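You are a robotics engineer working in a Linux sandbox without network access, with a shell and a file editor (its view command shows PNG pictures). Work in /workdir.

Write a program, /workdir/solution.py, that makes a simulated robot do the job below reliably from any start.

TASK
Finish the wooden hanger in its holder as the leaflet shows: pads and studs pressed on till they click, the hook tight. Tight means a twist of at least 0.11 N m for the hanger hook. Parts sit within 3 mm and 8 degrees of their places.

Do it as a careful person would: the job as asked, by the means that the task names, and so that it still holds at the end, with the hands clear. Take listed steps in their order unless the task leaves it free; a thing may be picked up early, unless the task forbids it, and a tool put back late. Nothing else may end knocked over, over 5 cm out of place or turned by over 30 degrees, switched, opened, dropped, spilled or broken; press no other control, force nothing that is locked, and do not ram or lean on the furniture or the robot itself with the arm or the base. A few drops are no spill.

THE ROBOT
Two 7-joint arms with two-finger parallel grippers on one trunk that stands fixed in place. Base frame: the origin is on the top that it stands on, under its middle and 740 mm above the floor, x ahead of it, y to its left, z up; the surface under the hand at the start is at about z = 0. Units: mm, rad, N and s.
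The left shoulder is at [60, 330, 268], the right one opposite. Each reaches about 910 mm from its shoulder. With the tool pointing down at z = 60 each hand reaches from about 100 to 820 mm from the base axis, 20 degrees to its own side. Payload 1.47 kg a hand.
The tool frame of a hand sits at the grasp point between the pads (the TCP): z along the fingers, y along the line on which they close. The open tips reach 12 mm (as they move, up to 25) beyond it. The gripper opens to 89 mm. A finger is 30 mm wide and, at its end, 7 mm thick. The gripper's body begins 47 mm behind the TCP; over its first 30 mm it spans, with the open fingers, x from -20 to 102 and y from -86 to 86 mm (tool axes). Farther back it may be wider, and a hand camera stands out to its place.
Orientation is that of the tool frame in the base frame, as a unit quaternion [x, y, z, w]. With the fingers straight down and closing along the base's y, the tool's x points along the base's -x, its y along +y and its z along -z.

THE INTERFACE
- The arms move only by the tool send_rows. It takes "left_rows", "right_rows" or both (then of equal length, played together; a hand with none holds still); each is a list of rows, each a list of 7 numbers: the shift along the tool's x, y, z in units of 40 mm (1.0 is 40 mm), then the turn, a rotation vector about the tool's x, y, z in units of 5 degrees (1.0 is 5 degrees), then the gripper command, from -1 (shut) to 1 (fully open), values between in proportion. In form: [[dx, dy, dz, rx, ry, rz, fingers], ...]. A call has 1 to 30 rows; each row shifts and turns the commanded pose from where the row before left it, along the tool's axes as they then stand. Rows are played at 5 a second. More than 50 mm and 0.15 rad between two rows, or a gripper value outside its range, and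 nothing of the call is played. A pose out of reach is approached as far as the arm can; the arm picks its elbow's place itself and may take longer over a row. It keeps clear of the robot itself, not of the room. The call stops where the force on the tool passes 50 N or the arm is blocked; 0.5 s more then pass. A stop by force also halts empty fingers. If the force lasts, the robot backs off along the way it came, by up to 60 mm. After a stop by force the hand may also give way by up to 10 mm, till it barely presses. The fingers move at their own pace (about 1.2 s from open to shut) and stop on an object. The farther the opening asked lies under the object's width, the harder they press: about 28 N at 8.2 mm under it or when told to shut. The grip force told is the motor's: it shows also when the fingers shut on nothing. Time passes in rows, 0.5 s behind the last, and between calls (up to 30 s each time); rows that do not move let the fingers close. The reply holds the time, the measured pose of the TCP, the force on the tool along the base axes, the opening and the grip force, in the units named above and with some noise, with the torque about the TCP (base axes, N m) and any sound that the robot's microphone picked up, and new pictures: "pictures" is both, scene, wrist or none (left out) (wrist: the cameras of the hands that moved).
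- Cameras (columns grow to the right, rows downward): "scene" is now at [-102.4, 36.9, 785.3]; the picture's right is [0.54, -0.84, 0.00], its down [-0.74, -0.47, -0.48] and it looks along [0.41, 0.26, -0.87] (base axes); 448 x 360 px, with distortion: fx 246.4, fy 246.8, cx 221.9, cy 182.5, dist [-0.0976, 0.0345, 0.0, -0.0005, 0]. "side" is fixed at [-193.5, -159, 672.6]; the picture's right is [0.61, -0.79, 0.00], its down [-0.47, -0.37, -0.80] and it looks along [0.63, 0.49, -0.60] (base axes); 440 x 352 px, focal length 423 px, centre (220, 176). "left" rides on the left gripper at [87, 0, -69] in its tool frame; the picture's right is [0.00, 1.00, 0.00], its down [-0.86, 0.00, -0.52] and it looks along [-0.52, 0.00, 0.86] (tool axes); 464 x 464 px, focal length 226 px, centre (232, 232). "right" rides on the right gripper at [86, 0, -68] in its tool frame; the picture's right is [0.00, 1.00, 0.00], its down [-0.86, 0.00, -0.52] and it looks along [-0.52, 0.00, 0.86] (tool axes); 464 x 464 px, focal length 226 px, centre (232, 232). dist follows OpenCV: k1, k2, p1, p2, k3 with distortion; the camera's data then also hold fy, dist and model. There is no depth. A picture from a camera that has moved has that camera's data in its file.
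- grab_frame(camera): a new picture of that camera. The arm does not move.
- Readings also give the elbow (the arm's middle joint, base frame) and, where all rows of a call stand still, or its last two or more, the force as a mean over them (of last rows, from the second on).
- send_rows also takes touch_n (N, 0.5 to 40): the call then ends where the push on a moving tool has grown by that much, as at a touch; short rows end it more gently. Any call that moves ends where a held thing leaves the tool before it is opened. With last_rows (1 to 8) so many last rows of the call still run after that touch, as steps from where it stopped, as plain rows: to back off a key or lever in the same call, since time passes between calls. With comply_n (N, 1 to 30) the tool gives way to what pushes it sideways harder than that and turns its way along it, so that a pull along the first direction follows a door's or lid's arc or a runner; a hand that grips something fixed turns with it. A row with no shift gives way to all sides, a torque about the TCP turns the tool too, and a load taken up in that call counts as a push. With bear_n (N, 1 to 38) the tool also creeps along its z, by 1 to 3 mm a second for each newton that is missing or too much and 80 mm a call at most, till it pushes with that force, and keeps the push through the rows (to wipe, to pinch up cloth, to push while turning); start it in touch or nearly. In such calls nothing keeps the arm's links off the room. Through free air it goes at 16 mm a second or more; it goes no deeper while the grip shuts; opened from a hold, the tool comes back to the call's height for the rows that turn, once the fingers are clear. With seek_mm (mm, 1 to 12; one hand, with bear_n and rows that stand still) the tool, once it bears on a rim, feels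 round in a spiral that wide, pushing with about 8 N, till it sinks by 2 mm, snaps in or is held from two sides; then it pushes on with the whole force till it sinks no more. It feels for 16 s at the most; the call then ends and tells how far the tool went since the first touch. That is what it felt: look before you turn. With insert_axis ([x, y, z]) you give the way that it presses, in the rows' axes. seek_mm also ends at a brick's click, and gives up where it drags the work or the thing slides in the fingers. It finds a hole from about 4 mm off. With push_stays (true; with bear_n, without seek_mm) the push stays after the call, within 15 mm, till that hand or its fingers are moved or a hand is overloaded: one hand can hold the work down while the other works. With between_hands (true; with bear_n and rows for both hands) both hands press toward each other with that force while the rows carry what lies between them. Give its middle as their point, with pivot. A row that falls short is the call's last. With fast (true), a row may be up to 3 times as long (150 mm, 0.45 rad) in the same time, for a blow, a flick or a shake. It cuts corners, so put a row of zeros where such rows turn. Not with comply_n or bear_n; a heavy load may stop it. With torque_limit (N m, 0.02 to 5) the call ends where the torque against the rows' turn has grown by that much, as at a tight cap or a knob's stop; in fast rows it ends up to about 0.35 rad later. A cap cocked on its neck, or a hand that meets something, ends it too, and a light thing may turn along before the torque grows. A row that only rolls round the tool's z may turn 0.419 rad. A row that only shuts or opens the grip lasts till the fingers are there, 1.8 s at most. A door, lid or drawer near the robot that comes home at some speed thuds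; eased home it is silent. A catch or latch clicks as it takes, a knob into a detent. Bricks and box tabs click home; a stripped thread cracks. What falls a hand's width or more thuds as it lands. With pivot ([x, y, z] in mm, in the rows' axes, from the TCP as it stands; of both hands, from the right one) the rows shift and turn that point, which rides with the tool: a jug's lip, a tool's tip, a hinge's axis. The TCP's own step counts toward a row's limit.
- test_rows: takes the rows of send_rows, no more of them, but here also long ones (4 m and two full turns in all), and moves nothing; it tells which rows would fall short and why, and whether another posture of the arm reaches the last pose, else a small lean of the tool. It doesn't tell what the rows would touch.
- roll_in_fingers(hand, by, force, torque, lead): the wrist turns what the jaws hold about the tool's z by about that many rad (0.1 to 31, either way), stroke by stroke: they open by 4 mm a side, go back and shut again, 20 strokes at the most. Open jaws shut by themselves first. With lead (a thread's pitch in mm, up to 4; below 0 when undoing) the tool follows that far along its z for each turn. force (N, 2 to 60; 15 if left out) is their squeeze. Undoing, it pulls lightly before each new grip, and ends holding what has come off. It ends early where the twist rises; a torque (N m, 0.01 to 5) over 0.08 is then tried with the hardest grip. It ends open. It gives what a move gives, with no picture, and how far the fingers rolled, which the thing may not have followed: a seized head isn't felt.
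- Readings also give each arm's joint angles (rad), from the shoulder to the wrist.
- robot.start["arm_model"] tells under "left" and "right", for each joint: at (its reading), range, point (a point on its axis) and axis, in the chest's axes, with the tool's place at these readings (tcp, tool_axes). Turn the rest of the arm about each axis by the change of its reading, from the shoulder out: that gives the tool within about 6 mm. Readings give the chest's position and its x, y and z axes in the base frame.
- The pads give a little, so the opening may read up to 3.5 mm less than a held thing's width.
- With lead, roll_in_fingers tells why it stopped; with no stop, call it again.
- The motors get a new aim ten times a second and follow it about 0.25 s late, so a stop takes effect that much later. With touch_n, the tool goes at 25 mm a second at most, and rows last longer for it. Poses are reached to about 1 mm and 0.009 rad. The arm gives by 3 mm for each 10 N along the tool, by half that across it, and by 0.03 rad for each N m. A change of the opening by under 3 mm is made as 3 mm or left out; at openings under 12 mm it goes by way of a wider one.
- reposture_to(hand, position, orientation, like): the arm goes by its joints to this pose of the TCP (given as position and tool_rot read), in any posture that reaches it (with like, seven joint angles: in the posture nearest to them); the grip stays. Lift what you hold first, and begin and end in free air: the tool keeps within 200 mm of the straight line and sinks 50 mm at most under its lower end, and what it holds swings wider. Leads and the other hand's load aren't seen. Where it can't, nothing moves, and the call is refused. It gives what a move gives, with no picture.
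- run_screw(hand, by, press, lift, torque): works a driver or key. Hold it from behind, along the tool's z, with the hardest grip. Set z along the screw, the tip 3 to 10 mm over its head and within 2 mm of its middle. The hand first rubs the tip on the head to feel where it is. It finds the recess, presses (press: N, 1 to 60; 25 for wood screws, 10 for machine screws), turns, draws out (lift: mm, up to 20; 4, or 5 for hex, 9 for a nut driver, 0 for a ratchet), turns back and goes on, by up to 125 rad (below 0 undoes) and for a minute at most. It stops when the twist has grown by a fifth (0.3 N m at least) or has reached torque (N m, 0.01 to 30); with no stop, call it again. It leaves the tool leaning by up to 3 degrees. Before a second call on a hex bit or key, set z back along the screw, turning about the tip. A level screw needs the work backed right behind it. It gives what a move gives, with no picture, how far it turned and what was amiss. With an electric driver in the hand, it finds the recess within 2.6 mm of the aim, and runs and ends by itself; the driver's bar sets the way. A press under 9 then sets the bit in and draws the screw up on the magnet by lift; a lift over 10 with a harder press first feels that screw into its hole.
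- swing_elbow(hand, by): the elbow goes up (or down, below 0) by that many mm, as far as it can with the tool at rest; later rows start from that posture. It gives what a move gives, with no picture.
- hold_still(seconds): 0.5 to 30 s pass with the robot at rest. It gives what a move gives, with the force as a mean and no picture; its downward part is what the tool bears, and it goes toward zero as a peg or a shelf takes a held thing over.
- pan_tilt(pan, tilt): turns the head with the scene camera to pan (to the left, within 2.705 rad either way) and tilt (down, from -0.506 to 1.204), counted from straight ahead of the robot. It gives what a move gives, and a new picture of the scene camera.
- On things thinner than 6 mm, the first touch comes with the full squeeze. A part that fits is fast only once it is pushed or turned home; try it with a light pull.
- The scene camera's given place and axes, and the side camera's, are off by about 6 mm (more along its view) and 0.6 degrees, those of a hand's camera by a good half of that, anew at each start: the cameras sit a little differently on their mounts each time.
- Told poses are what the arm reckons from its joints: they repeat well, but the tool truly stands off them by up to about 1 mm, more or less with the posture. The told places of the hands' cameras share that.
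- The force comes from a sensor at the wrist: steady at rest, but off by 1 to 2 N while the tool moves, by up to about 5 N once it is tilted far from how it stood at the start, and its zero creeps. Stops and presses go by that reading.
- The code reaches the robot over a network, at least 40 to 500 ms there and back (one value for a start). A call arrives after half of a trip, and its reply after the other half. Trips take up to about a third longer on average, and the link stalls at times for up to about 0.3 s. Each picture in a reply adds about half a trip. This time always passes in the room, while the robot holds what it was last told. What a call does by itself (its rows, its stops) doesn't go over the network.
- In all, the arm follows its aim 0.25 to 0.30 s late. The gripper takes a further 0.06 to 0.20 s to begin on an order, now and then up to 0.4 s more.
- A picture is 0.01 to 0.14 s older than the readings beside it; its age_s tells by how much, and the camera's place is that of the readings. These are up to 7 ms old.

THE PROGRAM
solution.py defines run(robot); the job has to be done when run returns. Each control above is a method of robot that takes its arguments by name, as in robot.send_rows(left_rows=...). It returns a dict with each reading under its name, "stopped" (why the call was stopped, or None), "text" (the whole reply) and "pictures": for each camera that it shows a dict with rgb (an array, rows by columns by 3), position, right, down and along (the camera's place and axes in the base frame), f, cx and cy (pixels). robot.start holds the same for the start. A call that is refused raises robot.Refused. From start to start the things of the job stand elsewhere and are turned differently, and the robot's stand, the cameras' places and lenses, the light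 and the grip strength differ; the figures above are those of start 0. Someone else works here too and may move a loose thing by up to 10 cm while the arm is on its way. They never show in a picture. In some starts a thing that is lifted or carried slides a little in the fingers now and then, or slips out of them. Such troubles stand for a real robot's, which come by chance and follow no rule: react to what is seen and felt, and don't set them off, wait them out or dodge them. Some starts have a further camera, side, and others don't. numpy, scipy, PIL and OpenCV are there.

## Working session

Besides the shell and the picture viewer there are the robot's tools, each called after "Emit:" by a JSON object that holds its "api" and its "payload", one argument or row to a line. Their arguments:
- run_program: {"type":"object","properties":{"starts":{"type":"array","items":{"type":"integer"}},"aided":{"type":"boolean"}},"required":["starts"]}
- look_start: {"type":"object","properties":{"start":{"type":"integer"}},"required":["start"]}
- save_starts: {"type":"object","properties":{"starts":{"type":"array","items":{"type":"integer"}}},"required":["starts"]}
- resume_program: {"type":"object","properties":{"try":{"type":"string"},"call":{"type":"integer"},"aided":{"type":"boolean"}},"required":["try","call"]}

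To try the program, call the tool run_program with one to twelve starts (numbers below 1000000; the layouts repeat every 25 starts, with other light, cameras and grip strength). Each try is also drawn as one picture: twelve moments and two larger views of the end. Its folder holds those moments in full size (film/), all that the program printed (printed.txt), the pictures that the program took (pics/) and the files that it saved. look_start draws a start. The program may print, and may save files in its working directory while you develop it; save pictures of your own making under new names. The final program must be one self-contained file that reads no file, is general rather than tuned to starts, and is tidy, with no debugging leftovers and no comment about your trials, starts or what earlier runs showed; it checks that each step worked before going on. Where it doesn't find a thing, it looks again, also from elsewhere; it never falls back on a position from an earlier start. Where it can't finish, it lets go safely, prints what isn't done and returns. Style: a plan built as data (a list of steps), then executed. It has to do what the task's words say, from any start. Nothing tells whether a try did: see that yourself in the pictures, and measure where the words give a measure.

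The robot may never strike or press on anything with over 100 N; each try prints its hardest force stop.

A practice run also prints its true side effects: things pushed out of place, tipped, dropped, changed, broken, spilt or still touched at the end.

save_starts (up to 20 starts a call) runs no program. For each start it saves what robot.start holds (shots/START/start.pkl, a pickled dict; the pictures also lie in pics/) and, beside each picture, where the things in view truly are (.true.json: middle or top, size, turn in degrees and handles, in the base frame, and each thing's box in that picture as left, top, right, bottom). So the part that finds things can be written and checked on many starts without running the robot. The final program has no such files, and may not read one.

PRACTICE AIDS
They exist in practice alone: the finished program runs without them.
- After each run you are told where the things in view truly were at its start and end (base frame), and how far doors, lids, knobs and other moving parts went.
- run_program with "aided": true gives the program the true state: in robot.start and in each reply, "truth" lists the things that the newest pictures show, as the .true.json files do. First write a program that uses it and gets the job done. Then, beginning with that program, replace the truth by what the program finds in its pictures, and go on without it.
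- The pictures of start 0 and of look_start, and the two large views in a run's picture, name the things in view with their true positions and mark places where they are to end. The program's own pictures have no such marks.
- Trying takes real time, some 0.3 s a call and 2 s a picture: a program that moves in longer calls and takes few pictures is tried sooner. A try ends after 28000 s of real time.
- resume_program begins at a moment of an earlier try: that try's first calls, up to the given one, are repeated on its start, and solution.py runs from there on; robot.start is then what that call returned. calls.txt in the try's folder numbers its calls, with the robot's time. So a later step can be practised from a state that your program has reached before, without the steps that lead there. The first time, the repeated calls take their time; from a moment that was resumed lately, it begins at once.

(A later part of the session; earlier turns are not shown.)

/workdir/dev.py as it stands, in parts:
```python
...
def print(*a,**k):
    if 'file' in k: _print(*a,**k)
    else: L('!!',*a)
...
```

View /workdir/runs/057_start92/film.png

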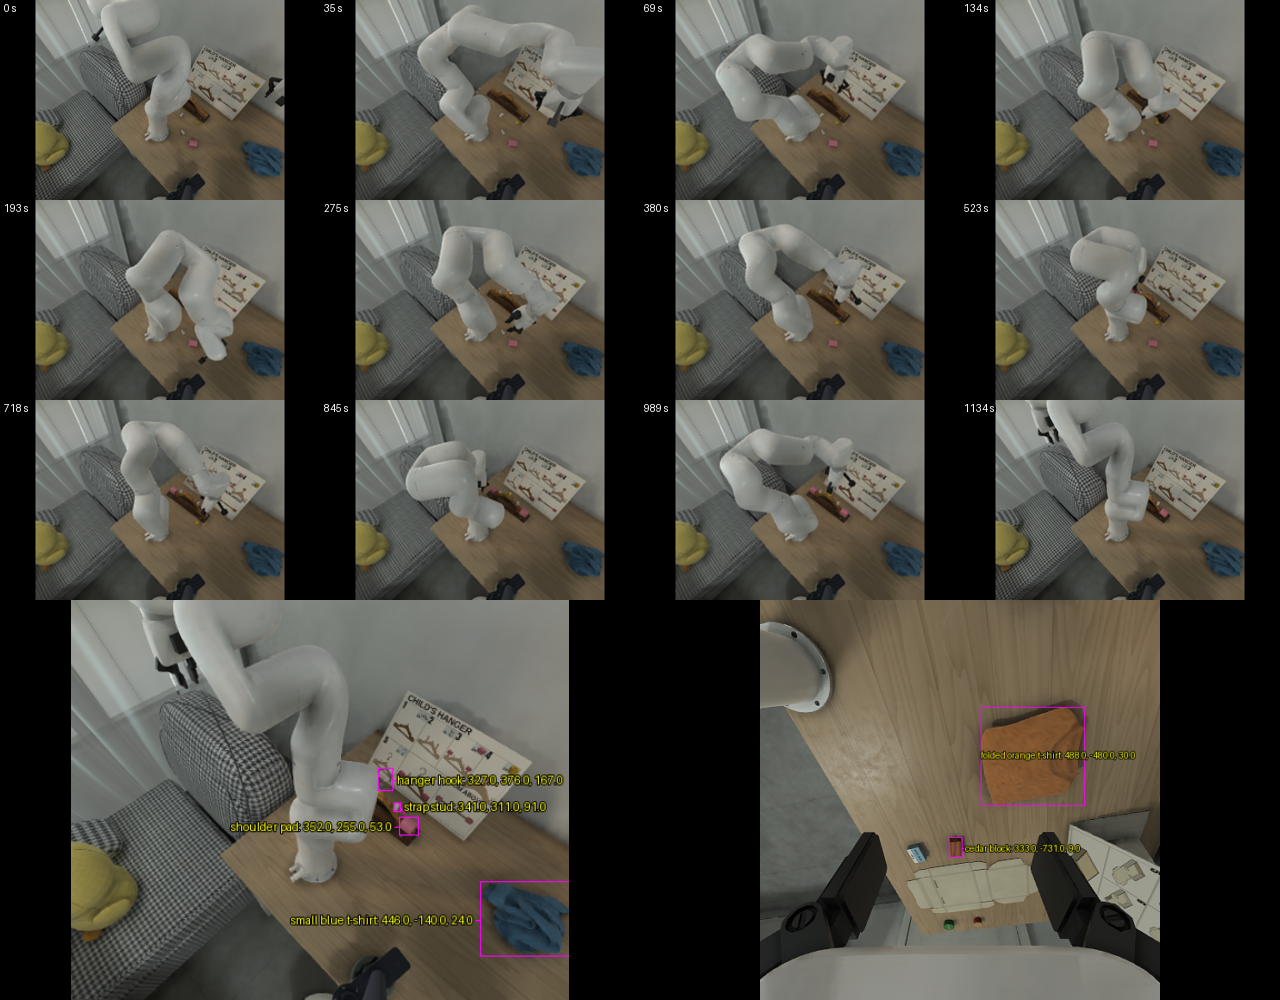

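Emit:
{"api": "run_program", "payload": {
  "starts": [93,94,95,96,97,98,99,100,101,102,103,104]
}}

```text
start 93: the program ran to its end; ended at 1031 s after 547 calls; force stops 0; side effects: none; picture: runs/058_start93/film.png
truly, at the start (base frame, mm): size ring middle [243.0, 455.0, 8.0], turned 78.0 degrees; shoulder pad middle [308.0, 441.0, 15.0], turned 113.0 degrees; strap stud middle [302.0, 309.0, 8.0], turned -119.0 degrees; shoulder pad middle [232.0, 278.0, 15.0], turned 80.0 degrees; strap stud middle [181.0, 249.0, 8.0], turned 118.0 degrees; hanger hook middle [251.0, 554.0, 7.0], turned -122.0 degrees; small wooden hanger middle [394.0, 327.0, 75.0], turned -92.0 degrees; hanger leaflet middle [576.0, 223.0, 133.0], turned -93.0 degrees; small blue t-shirt middle [388.0, -202.0, 24.0], its own corners (two of the hem, then the upper outer ends) [[372.0, -179.0, 2.0], [331.0, -134.0, 3.0], [352.0, -125.0, 4.0], [443.0, -248.0, 1.0]], the middle of its top edge [399.0, -82.0, 2.0], 26% lying open
truly, at the end (base frame, mm): size ring middle [394.0, 327.0, 118.0], turned -26.0 degrees; shoulder pad middle [398.0, 451.0, 53.0], turned -93.0 degrees; strap stud middle [396.0, 394.0, 91.0], turned 129.0 degrees; shoulder pad middle [389.0, 203.0, 53.0], turned 89.0 degrees; strap stud middle [391.0, 260.0, 91.0], turned -33.0 degrees; hanger hook middle [394.0, 327.0, 167.0], turned -91.0 degrees; folded orange t-shirt middle [350.0, -543.0, 30.0], turned -91.0 degrees; folded white t-shirt middle [357.0, -549.0, 10.0], turned -93.0 degrees; small blue t-shirt middle [388.0, -202.0, 24.0], its own corners (two of the hem, then the upper outer ends) [[372.0, -179.0, 2.0], [331.0, -134.0, 3.0], [352.0, -125.0, 4.0], [443.0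, -248.0, 1.0]], the middle of its top edge [399.0, -82.0, 2.0], 26% lying open
screw the hook tight: the part slipped out of the fingers
The hanger is finished.

start 94: the program ran to its end; ended at 1815 s after 897 calls; force stops 0; side effects: none; picture: runs/058_start94/film.png
truly, at the start (base frame, mm): size ring middle [468.0, 617.0, 8.0], turned 47.0 degrees; shoulder pad middle [196.0, 433.0, 15.0], turned -167.0 degrees; strap stud middle [331.0, 118.0, 8.0], turned 164.0 degrees; shoulder pad middle [196.0, 341.0, 15.0], turned 15.0 degrees; strap stud middle [205.0, 600.0, 8.0], turned -24.0 degrees; hanger hook middle [291.0, 401.0, 7.0], turned -149.0 degrees; small blue t-shirt middle [398.0, -104.0, 24.0], its own corners (two of the hem, then the upper outer ends) [[381.0, -81.0, 2.0], [340.0, -36.0, 3.0], [361.0, -27.0, 4.0], [453.0, -150.0, 1.0]], the middle of its top edge [408.0, 16.0, 2.0], 26% lying open; hanger leaflet middle [592.0, 334.0, 133.0], turned -99.0 degrees
truly, at the end (base frame, mm): size ring middle [399.0, 425.0, 118.0], turned 4.0 degrees; shoulder pad middle [402.0, 550.0, 53.0], turned 88.0 degrees; strap stud middle [397.0, 359.0, 91.0], turned -128.0 degrees; shoulder pad middle [395.0, 302.0, 53.0], turned -92.0 degrees; strap stud middle [401.0, 493.0, 91.0], turned 166.0 degrees; hanger hook middle [399.0, 426.0, 167.0], turned -90.0 degrees; folded orange t-shirt middle [363.0, -445.0, 30.0], turned -90.0 degrees; folded white t-shirt middle [370.0, -452.0, 10.0], turned -93.0 degrees; cedar block middle [156.0, -655.0, 9.0], turned -99.0 degrees
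press on the left stud: the part slipped out of the fingers
press on the right stud: the part slipped out of the fingers
press on the left pad: the part slipped out of the fingers
press on the left pad: the part slipped out of the fingers
press on the left pad: the pad does not lie as it seemed to
press on the left pad: the pad does not lie as it seemed to
press on the left pad: the part slipped out of the fingers
press on the right pad: the part slipped out of the fingers
slip the size ring over the post: the size ring has slid in the fingers
The hanger is finished.

start 95: the program ran to its end; ended at 923 s after 473 calls; force stops 0; side effects: none; picture: runs/058_start95/film.png
truly, at the start (base frame, mm): size ring middle [460.0, 559.0, 8.0], turned -156.0 degrees; shoulder pad middle [232.0, 456.0, 15.0], turned -49.0 degrees; strap stud middle [159.0, 205.0, 8.0], turned 60.0 degrees; shoulder pad middle [137.0, 394.0, 15.0], turned 119.0 degrees; strap stud middle [397.0, 109.0, 8.0], turned 109.0 degrees; hanger hook middle [315.0, 331.0, 41.0], turned 12.0 degrees; small blue t-shirt middle [347.0, -161.0, 24.0], its own corners (two of the hem, then the upper outer ends) [[331.0, -138.0, 2.0], [292.0, -91.0, 3.0], [313.0, -83.0, 4.0], [401.0, -208.0, 1.0]], the middle of its top edge [361.0, -42.0, 2.0], 26% lying open
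truly, at the end (base frame, mm): size ring middle [366.0, 369.0, 118.0], turned -109.0 degrees; shoulder pad middle [373.0, 492.0, 53.0], turned -94.0 degrees; strap stud middle [370.0, 435.0, 91.0], turned 170.0 degrees; shoulder pad middle [358.0, 245.0, 53.0], turned 86.0 degrees; strap stud middle [362.0, 301.0, 91.0], turned -79.0 degrees; hanger hook middle [366.0, 368.0, 167.0], turned -92.0 degrees; folded orange t-shirt middle [301.0, -501.0, 30.0], turned -92.0 degrees; folded white t-shirt middle [308.0, -507.0, 10.0], turned -95.0 degrees; small blue t-shirt middle [347.0, -161.0, 24.0], its own corners (two of the hem, then the upper outer ends) [[331.0, -138.0, 2.0], [292.0, -91.0, 3.0], [313.0, -83.0, 4.0], [401.0, -208.0, 1.0]], the middle of its top edge [361.0, -42.0, 2.0], 26% lying open
The hanger is finished.

start 96: the program ran to its end; ended at 1300 s after 679 calls; force stops 0; side effects: none; picture: runs/058_start96/film.png
truly, at the start (base frame, mm): size ring middle [279.0, 368.0, 8.0], turned 2.0 degrees; shoulder pad middle [114.0, 171.0, 15.0], turned -134.0 degrees; strap stud middle [247.0, 169.0, 8.0], turned 119.0 degrees; shoulder pad middle [282.0, 274.0, 15.0], turned -88.0 degrees; strap stud middle [312.0, 94.0, 8.0], turned -107.0 degrees; hanger hook middle [223.0, 466.0, 7.0], turned -50.0 degrees; small wooden hanger middle [351.0, 329.0, 75.0], turned -86.0 degrees; hanger leaflet middle [532.0, 311.0, 133.0], turned -94.0 degrees; small blue t-shirt middle [397.0, -197.0, 24.0], its own corners (two of the hem, then the upper outer ends) [[378.0, -177.0, 2.0], [333.0, -135.0, 3.0], [354.0, -125.0, 4.0], [456.0, -238.0, 1.0]], the middle of its top edge [396.0, -78.0, 2.0], 26% lying open
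truly, at the end (base frame, mm): size ring middle [351.0, 330.0, 118.0], turned -48.0 degrees; shoulder pad middle [358.0, 206.0, 53.0], turned 94.0 degrees; strap stud middle [347.0, 397.0, 91.0], turned 157.0 degrees; shoulder pad middle [343.0, 454.0, 53.0], turned 94.0 degrees; strap stud middle [355.0, 263.0, 91.0], turned -52.0 degrees; hanger hook middle [351.0, 330.0, 167.0], turned -85.0 degrees; folded orange t-shirt middle [393.0, -541.0, 30.0], turned -85.0 degrees; folded white t-shirt middle [400.0, -546.0, 10.0], turned -88.0 degrees; small blue t-shirt middle [397.0, -197.0, 24.0], its own corners (two of the hem, then the upper outer ends) [[378.0, -177.0, 2.0], [333.0, -135.0, 3.0], [354.0, -125.0, 4.0], [456.0, -238.0, 1.0]], the middle of its top edge [396.0, -78.0, 2.0], 26% lying open
screw the hook tight: the part slipped out of the fingers
screw the hook tight: the part slipped out of the fingers
screw the hook tight: the part slipped out of the fingers
The hanger is finished.

start 97: the program ran to its end; ended at 1152 s after 541 calls; force stops 0; side effects: none; picture: runs/058_start97/film.png
truly, at the start (base frame, mm): size ring middle [247.0, 579.0, 8.0], turned -135.0 degrees; shoulder pad middle [234.0, 418.0, 15.0], turned 120.0 degrees; strap stud middle [278.0, 312.0, 8.0], turned -36.0 degrees; shoulder pad middle [193.0, 265.0, 15.0], turned -53.0 degrees; strap stud middle [272.0, 152.0, 8.0], turned 36.0 degrees; hanger hook middle [331.0, 355.0, 7.0], turned -170.0 degrees; small blue t-shirt middle [376.0, -160.0, 24.0], its own corners (two of the hem, then the upper outer ends) [[360.0, -137.0, 2.0], [320.0, -90.0, 3.0], [341.0, -82.0, 4.0], [429.0, -207.0, 1.0]], the middle of its top edge [389.0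, -41.0, 2.0], 26% lying open; hanger leaflet middle [569.0, 292.0, 133.0], turned -98.0 degrees; small wooden hanger middle [393.0, 369.0, 75.0], turned -93.0 degrees
truly, at the end (base frame, mm): size ring middle [393.0, 369.0, 118.0], turned 93.0 degrees; shoulder pad middle [400.0, 492.0, 53.0], turned 87.0 degrees; strap stud middle [397.0, 435.0, 91.0], turned 78.0 degrees; shoulder pad middle [385.0, 245.0, 53.0], turned -93.0 degrees; strap stud middle [389.0, 302.0, 91.0], turned -35.0 degrees; hanger hook middle [393.0, 369.0, 167.0], turned -93.0 degrees; folded orange t-shirt middle [331.0, -500.0, 30.0], turned -92.0 degrees; folded white t-shirt middle [337.0, -507.0, 10.0], turned -94.0 degrees; small blue t-shirt middle [376.0, -160.0, 24.0], its own corners (two of the hem, then the upper outer ends) [[360.0, -137.0, 2.0], [320.0, -90.0, 3.0], [341.0, -82.0, 4.0], [429.0, -207.0, 1.0]], the middle of its top edge [389.0, -41.0, 2.0], 26% lying open
The hanger is finished.

start 98: the program ran to its end; ended at 1174 s after 600 calls; force stops 0; side effects: none; picture: runs/058_start98/film.png
truly, at the start (base frame, mm): size ring middle [194.0, 303.0, 8.0], turned 147.0 degrees; shoulder pad middle [117.0, 461.0, 15.0], turned 1.0 degrees; strap stud middle [260.0, 456.0, 8.0], turned -116.0 degrees; shoulder pad middle [292.0, 270.0, 15.0], turned 94.0 degrees; strap stud middle [185.0, 537.0, 8.0], turned 106.0 degrees; hanger hook middle [343.0, 494.0, 7.0], turned -37.0 degrees; hanger leaflet middle [565.0, 209.0, 133.0], turned -97.0 degrees; small blue t-shirt middle [366.0, -181.0, 24.0], its own corners (two of the hem, then the upper outer ends) [[350.0, -158.0, 2.0], [311.0, -111.0, 3.0], [333.0, -103.0, 4.0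], [419.0, -229.0, 1.0]], the middle of its top edge [381.0, -62.0, 2.0], 26% lying open; small wooden hanger middle [388.0, 348.0, 75.0], turned -94.0 degrees
truly, at the end (base frame, mm): size ring middle [388.0, 347.0, 118.0], turned 121.0 degrees; shoulder pad middle [380.0, 224.0, 53.0], turned 86.0 degrees; strap stud middle [393.0, 414.0, 91.0], turned -70.0 degrees; shoulder pad middle [396.0, 471.0, 53.0], turned -94.0 degrees; strap stud middle [384.0, 280.0, 91.0], turned -14.0 degrees; hanger hook middle [388.0, 347.0, 167.0], turned -93.0 degrees; folded orange t-shirt middle [318.0, -520.0, 30.0], turned -92.0 degrees; folded white t-shirt middle [324.0, -527.0, 10.0], turned -95.0 degrees; small blue t-shirt middle [366.0, -181.0, 24.0], its own corners (two of the hem, then the upper outer ends) [[350.0, -158.0, 2.0], [311.0, -111.0, 3.0], [333.0, -103.0, 4.0], [419.0, -229.0, 1.0]], the middle of its top edge [381.0, -62.0, 2.0], 26% lying open
press on the left stud: the fingers closed to 0.0 mm on the stud
The hanger is finished.

start 99: the program ran to its end; ended at 1054 s after 530 calls; force stops 0; side effects: none; picture: runs/058_start99/film.png
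truly, at the start (base frame, mm): size ring middle [253.0, 488.0, 8.0], turned 22.0 degrees; shoulder pad middle [261.0, 273.0, 15.0], turned -167.0 degrees; strap stud middle [282.0, 397.0, 8.0], turned -48.0 degrees; shoulder pad middle [146.0, 420.0, 15.0], turned -84.0 degrees; strap stud middle [160.0, 492.0, 8.0], turned -153.0 degrees; hanger hook middle [296.0, 573.0, 7.0], turned 171.0 degrees; small blue t-shirt middle [395.0, -34.0, 24.0], its own corners (two of the hem, then the upper outer ends) [[377.0, -13.0, 2.0], [334.0, 30.0, 3.0], [354.0, 40.0, 4.0], [453.0, -77.0, 1.0]], the middle of its top edge [398.0, 86.0, 2.0], 26% lying open
truly, at the end (base frame, mm): size ring middle [364.0, 495.0, 118.0], turned -4.0 degrees; shoulder pad middle [368.0, 370.0, 53.0], turned 92.0 degrees; strap stud middle [361.0, 561.0, 91.0], turned 14.0 degrees; shoulder pad middle [359.0, 618.0, 53.0], turned -89.0 degrees; strap stud middle [366.0, 427.0, 91.0], turned -42.0 degrees; hanger hook middle [363.0, 494.0, 167.0], turned -87.0 degrees; folded orange t-shirt middle [382.0, -377.0, 30.0], turned -86.0 degrees; folded white t-shirt middle [389.0, -383.0, 10.0], turned -89.0 degrees; cedar block middle [187.0, -599.0, 9.0], turned -96.0 degrees; wool soap middle [77.0, -603.0, 10.0], turned -82.0 degrees
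The hanger is finished.

start 100: the program ran to its end; ended at 1133 s after 539 calls; force stops 0; side effects: none; picture: runs/058_start100/film.png
truly, at the start (base frame, mm): size ring middle [333.0, 132.0, 8.0], turned -180.0 degrees; shoulder pad middle [246.0, 373.0, 15.0], turned -76.0 degrees; strap stud middle [205.0, 101.0, 8.0], turned 107.0 degrees; shoulder pad middle [333.0, 385.0, 15.0], turned -147.0 degrees; strap stud middle [294.0, 221.0, 8.0], turned -5.0 degrees; hanger hook middle [382.0, 224.0, 7.0], turned 137.0 degrees; small wooden hanger middle [448.0, 190.0, 75.0], turned -104.0 degrees; hanger leaflet middle [611.0, 125.0, 133.0], turned -111.0 degrees
truly, at the end (base frame, mm): size ring middle [448.0, 190.0, 118.0], turned 118.0 degrees; shoulder pad middle [417.0, 70.0, 53.0], turned -104.0 degrees; strap stud middle [432.0, 125.0, 91.0], turned -46.0 degrees; shoulder pad middle [479.0, 310.0, 53.0], turned 76.0 degrees; strap stud middle [465.0, 255.0, 91.0], turned 163.0 degrees; hanger hook middle [448.0, 190.0, 167.0], turned -103.0 degrees; small blue t-shirt middle [330.0, -326.0, 24.0], its own corners (two of the hem, then the upper outer ends) [[319.0, -301.0, 2.0], [289.0, -247.0, 3.0], [311.0, -244.0, 4.0], [374.0, -383.0, 1.0]], the middle of its top edge [366.0, -212.0, 2.0], 26% lying open; folded orange t-shirt middle [221.0, -651.0, 30.0], turned -103.0 degrees; folded white t-shirt middle [226.0, -659.0, 10.0], turned -105.0 degrees
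press on the left pad: the pad does not lie as it seemed to
The hanger is finished.

start 101: the program ran to its end; ended at 1062 s after 579 calls; force stops 0; side effects: none; picture: runs/058_start101/film.png
truly, at the start (base frame, mm): size ring middle [311.0, 345.0, 8.0], turned 152.0 degrees; shoulder pad middle [193.0, 341.0, 15.0], turned -162.0 degrees; strap stud middle [269.0, 209.0, 8.0], turned -39.0 degrees; shoulder pad middle [208.0, 153.0, 15.0], turned 105.0 degrees; strap stud middle [318.0, 131.0, 8.0], turned 123.0 degrees; hanger hook middle [363.0, 299.0, 7.0], turned 167.0 degrees; hanger leaflet middle [603.0, 222.0, 133.0], turned -96.0 degrees; small wooden hanger middle [418.0, 242.0, 75.0], turned -99.0 degrees; small blue t-shirt middle [350.0, -283.0, 24.0], its own corners (two of the hem, then the upper outer ends) [[336.0, -258.0, 2.0], [301.0, -208.0, 3.0], [323.0, -202.0, 4.0], [398.0, -335.0, 1.0]], the middle of its top edge [375.0, -165.0, 2.0], 26% lying open
truly, at the end (base frame, mm): size ring middle [417.0, 241.0, 118.0], turned 58.0 degrees; shoulder pad middle [437.0, 364.0, 53.0], turned -99.0 degrees; strap stud middle [428.0, 308.0, 91.0], turned 179.0 degrees; shoulder pad middle [399.0, 119.0, 53.0], turned 82.0 degrees; strap stud middle [407.0, 175.0, 91.0], turned 50.0 degrees; hanger hook middle [418.0, 242.0, 167.0], turned -98.0 degrees; small blue t-shirt middle [350.0, -283.0, 24.0], its own corners (two of the hem, then the upper outer ends) [[336.0, -258.0, 2.0], [301.0, -208.0, 3.0], [323.0, -202.0, 4.0], [398.0, -335.0, 1.0]], the middle of its top edge [375.0, -165.0, 2.0], 26% lying open; folded orange t-shirt middle [272.0, -617.0, 30.0], turned -97.0 degrees; folded white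 t-shirt middle [278.0, -624.0, 10.0], turned -100.0 degrees
press on the left stud: the part slipped out of the fingers
press on the left stud: the part slipped out of the fingers
The hanger is finished.

start 102: the program ran to its end; ended at 1000 s after 539 calls; force stops 0; side effects: none; picture: runs/058_start102/film.png
truly, at the start (base frame, mm): size ring middle [248.0, 516.0, 8.0], turned 63.0 degrees; shoulder pad middle [329.0, 240.0, 15.0], turned -118.0 degrees; strap stud middle [318.0, 51.0, 8.0], turned 163.0 degrees; shoulder pad middle [274.0, 334.0, 15.0], turned -175.0 degrees; strap stud middle [381.0, 356.0, 8.0], turned -8.0 degrees; hanger hook middle [238.0, 245.0, 7.0], turned -122.0 degrees; hanger leaflet middle [599.0, 153.0, 133.0], turned -106.0 degrees; small wooden hanger middle [438.0, 290.0, 75.0], turned -104.0 degrees; small blue t-shirt middle [322.0, -226.0, 24.0], its own corners (two of the hem, then the upper outer ends) [[311.0, -200.0, 2.0], [281.0, -147.0, 3.0], [303.0, -143.0, 4.0], [366.0, -282.0, 1.0]], the middle of its top edge [358.0, -111.0, 2.0], 26% lying open
truly, at the end (base frame, mm): size ring middle [437.0, 291.0, 118.0], turned -60.0 degrees; shoulder pad middle [407.0, 170.0, 53.0], turned 76.0 degrees; strap stud middle [421.0, 225.0, 91.0], turned -65.0 degrees; shoulder pad middle [468.0, 411.0, 53.0], turned -104.0 degrees; strap stud middle [454.0, 355.0, 91.0], turned 110.0 degrees; hanger hook middle [438.0, 290.0, 167.0], turned -103.0 degrees; folded orange t-shirt middle [214.0, -552.0, 30.0], turned -103.0 degrees; folded white t-shirt middle [220.0, -559.0, 10.0], turned -105.0 degrees; small blue t-shirt middle [322.0, -226.0, 24.0], its own corners (two of the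 hem, then the upper outer ends) [[311.0, -200.0, 2.0], [281.0, -147.0, 3.0], [303.0, -143.0, 4.0], [366.0, -282.0, 1.0]], the middle of its top edge [358.0, -111.0, 2.0], 26% lying open
The hanger is finished.

start 103: the program ran to its end; ended at 1166 s after 577 calls; force stops 0; side effects: none; picture: runs/058_start103/film.png
truly, at the start (base frame, mm): size ring middle [373.0, 156.0, 8.0], turned 67.0 degrees; shoulder pad middle [348.0, 317.0, 15.0], turned -119.0 degrees; strap stud middle [279.0, 244.0, 8.0], turned 35.0 degrees; shoulder pad middle [189.0, 236.0, 15.0], turned 9.0 degrees; strap stud middle [280.0, 303.0, 8.0], turned -91.0 degrees; hanger hook middle [442.0, 372.0, 41.0], turned 112.0 degrees; small wooden hanger middle [466.0, 259.0, 75.0], turned -102.0 degrees; hanger leaflet middle [663.0, 170.0, 133.0], turned -105.0 degrees; small blue t-shirt middle [370.0, -261.0, 24.0], its own corners (two of the hem, then the upper outer ends) [[358.0, -236.0, 2.0], [326.0, -184.0, 3.0], [348.0, -180.0, 4.0], [416.0, -316.0, 1.0]], the middle of its top edge [401.0, -146.0, 2.0], 26% lying open
truly, at the end (base frame, mm): size ring middle [466.0, 258.0, 118.0], turned 156.0 degrees; shoulder pad middle [492.0, 380.0, 53.0], turned -102.0 degrees; strap stud middle [452.0, 193.0, 91.0], turned -74.0 degrees; shoulder pad middle [441.0, 137.0, 53.0], turned -102.0 degrees; strap stud middle [480.0, 324.0, 91.0], turned 77.0 degrees; hanger hook middle [466.0, 258.0, 167.0], turned -101.0 degrees; folded orange t-shirt middle [275.0, -591.0, 30.0], turned -100.0 degrees; small blue t-shirt middle [370.0, -261.0, 24.0], its own corners (two of the hem, then the upper outer ends) [[358.0, -236.0, 2.0], [326.0, -184.0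, 3.0], [348.0, -180.0, 4.0], [416.0, -316.0, 1.0]], the middle of its top edge [401.0, -146.0, 2.0], 26% lying open; folded white t-shirt middle [280.0, -598.0, 10.0], turned -103.0 degrees
press on the left stud: the part slipped out of the fingers
press on the right pad: the pad does not lie as it seemed to
screw the hook tight: the part slipped out of the fingers
The hanger is finished.

start 104: the program ran to its end; ended at 1053 s after 508 calls; force stops 0; side effects: none; picture: runs/058_start104/film.png
truly, at the start (base frame, mm): size ring middle [228.0, 480.0, 8.0], turned -55.0 degrees; shoulder pad middle [298.0, 326.0, 15.0], turned -144.0 degrees; strap stud middle [298.0, 433.0, 8.0], turned 20.0 degrees; shoulder pad middle [391.0, 144.0, 15.0], turned 45.0 degrees; strap stud middle [288.0, 152.0, 8.0], turned -31.0 degrees; hanger hook middle [269.0, 588.0, 7.0], turned 95.0 degrees; small blue t-shirt middle [404.0, -133.0, 24.0], its own corners (two of the hem, then the upper outer ends) [[388.0, -110.0, 2.0], [349.0, -63.0, 3.0], [371.0, -56.0, 4.0], [457.0, -182.0, 1.0]], the middle of its top edge [419.0, -15.0, 2.0], 26% lying open; small wooden hanger middle [429.0, 395.0, 75.0], turned -94.0 degrees
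truly, at the end (base frame, mm): size ring middle [428.0, 395.0, 118.0], turned -28.0 degrees; shoulder pad middle [438.0, 518.0, 53.0], turned -95.0 degrees; strap stud middle [434.0, 461.0, 91.0], turned 163.0 degrees; shoulder pad middle [420.0, 271.0, 53.0], turned -94.0 degrees; strap stud middle [424.0, 328.0, 91.0], turned 179.0 degrees; hanger hook middle [429.0, 395.0, 167.0], turned -93.0 degrees; folded orange t-shirt middle [354.0, -473.0, 30.0], turned -93.0 degrees; folded white t-shirt middle [360.0, -480.0, 10.0], turned -95.0 degrees; small blue t-shirt middle [404.0, -133.0, 24.0], its own corners (two of the hem, then the upper outer ends) [[388.0, -110.0, 2.0], [349.0, -63.0, 3.0], [371.0, -56.0, 4.0], [457.0, -182.0, 1.0]], the middle of its top edge [419.0, -15.0, 2.0], 26% lying open
slip the size ring over the post: the part slipped out of the fingers
The hanger is finished.
```

```bash
cd /workdir && ls runs/058_start94 && head -c 1500 runs/058_start94/printed.txt; echo; tail -n 22 runs/058_start94/calls.txt | cut -c1-260; ls runs/058_start94/film; ls runs/058_start94/pics | tail -4
```

```text
calls.txt
film
film.png
pics
printed.txt
solution.py
press on the left stud: the part slipped out of the fingers
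press on the right stud: the part slipped out of the fingers
press on the left pad: the part slipped out of the fingers
press on the left pad: the part slipped out of the fingers
press on the left pad: the pad does not lie as it seemed to
press on the left pad: the pad does not lie as it seemed to
press on the left pad: the part slipped out of the fingers
press on the right pad: the part slipped out of the fingers
slip the size ring over the post: the size ring has slid in the fingers
The hanger is finished.

876 1769.6 s send_rows
877 1771.8 s send_rows
878 1775.6 s send_rows
879 1776.8 s send_rows
880 1779.3 s send_rows
881 1780.7 s send_rows
882 1786.4 s send_rows
883 1788.2 s send_rows
884 1790.0 s send_rows
885 1791.8 s send_rows
886 1793.6 s send_rows
887 1795.4 s send_rows
888 1797.2 s send_rows
889 1799.0 s send_rows
890 1800.8 s send_rows
891 1802.5 s send_rows
892 1804.7 s send_rows
893 1805.0 s test_rows
894 1806.2 s send_rows
895 1806.6 s test_rows
896 1813.4 s send_rows
897 1814.8 s send_rows
00_0s.png
01_45s.png
02_125s.png
03_182s.png
04_281s.png
05_431s.png
06_657s.png
07_858s.png
08_1061s.png
09_1240s.png
10_1528s.png
11_1815s.png
875_left.json
875_left.png
880_left.json
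880_left.png
```

```bash
cd /workdir && cat > chk.py <<'EOF'
import numpy as np
# start: ring, pad, padyaw, stud, pad, padyaw, stud, hook, hookyaw  (true end positions as reported)
R={
91:((411,337,118),(408,213,53),88,(413,404,91),(415,461,53),88,(410,270,91),(412,337,167),-91),
92:((327,376,118),(303,498,53),101,(341,311,91),(352,255,53),-79,(314,442,91),(327,376,167),-78),
93:((394,327,118),(398,451,53),-93,(396,394,91),(389,203,53),89,(391,260,91),(394,327,167),-91),
94:((399,425,118),(402,550,53),88,(397,359,91),(395,302,53),-92,(401,493,91),(399,426,167),-90),
95:((366,369,118),(373,492,53),-94,(370,435,91),(358,245,53),86,(362,301,91),(366,368,167),-92),
96:((351,330,118),(358,206,53),94,(347,397,91),(343,454,53),94,(355,263,91),(351,330,167),-85),
97:((393,369,118),(400,492,53),87,(397,435,91),(385,245,53),-93,(389,302,91),(393,369,167),-93),
98:((388,347,118),(380,224,53),86,(393,414,91),(396,471,53),-94,(384,280,91),(388,347,167),-93),
99:((364,495,118),(368,370,53),92,(361,561,91),(359,618,53),-89,(366,427,91),(363,494,167),-87),
100:((448,190,118),(417,70,53),-104,(432,125,91),(479,310,53),76,(465,255,91),(448,190,167),-103),
101:((417,241,118),(437,364,53),-99,(428,308,91),(399,119,53),82,(407,175,91),(418,242,167),-98),
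102:((437,291,118),(407,170,53),76,(421,225,91),(468,411,53),-104,(454,355,91),(438,290,167),-103),
103:((466,258,118),(492,380,53),-102,(452,193,91),(441,137,53),-102,(480,324,91),(466,258,167),-101),
104:((428,395,118),(438,518,53),-95,(434,461,91),(420,271,53),-94,(424,328,91),(429,395,167),-93),
}
for s,(ring,p1,y1,s1,p2,y2,s2,hook,hy) in R.items():
    P=np.array([ring,p1,s1,p2,s2,hook],float)
    c=P[:,:2].mean(0); d=P[1,:2]-P[3,:2]; d/=np.linalg.norm(d); n=np.array([-d[1],d[0]])
    u=np.abs((P[:,:2]-c)@d)-[0,124,67,124,67,0]; v=(P[:,:2]-c)@n; w=P[:,2]-[118,53,91,53,91,167]
    yaw=np.degrees(np.arctan2(d[1],d[0])); f=lambda a:(a-yaw+90)%180-90
    print(s,'max offset %.1f mm'%np.sqrt(u*u+v*v+w*w).max(),'pads %.1f %.1f hook %.1f deg'%(f(y1),f(y2),f(hy)))
EOF
python3 chk.py
```

```text
91 max offset 0.5 mm pads -0.4 -0.4 hook 0.6 deg
92 max offset 0.5 mm pads -0.4 -0.4 hook 0.6 deg
93 max offset 0.3 mm pads -0.9 1.1 hook 1.1 deg
94 max offset 0.8 mm pads -0.4 -0.4 hook 1.6 deg
95 max offset 0.7 mm pads -0.5 -0.5 hook 1.5 deg
96 max offset 0.4 mm pads 0.5 0.5 hook 1.5 deg
97 max offset 0.6 mm pads 0.5 0.5 hook 0.5 deg
98 max offset 0.6 mm pads -0.3 -0.3 hook 0.7 deg
99 max offset 1.0 mm pads -0.1 -1.1 hook 0.9 deg
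100 max offset 0.6 mm pads 0.5 0.5 hook 1.5 deg
101 max offset 0.8 mm pads -0.2 0.8 hook 0.8 deg
102 max offset 0.8 mm pads 0.2 0.2 hook 1.2 deg
103 max offset 0.5 mm pads -0.1 -0.1 hook 0.9 deg
104 max offset 0.9 mm pads -0.8 0.2 hook 1.2 deg
```

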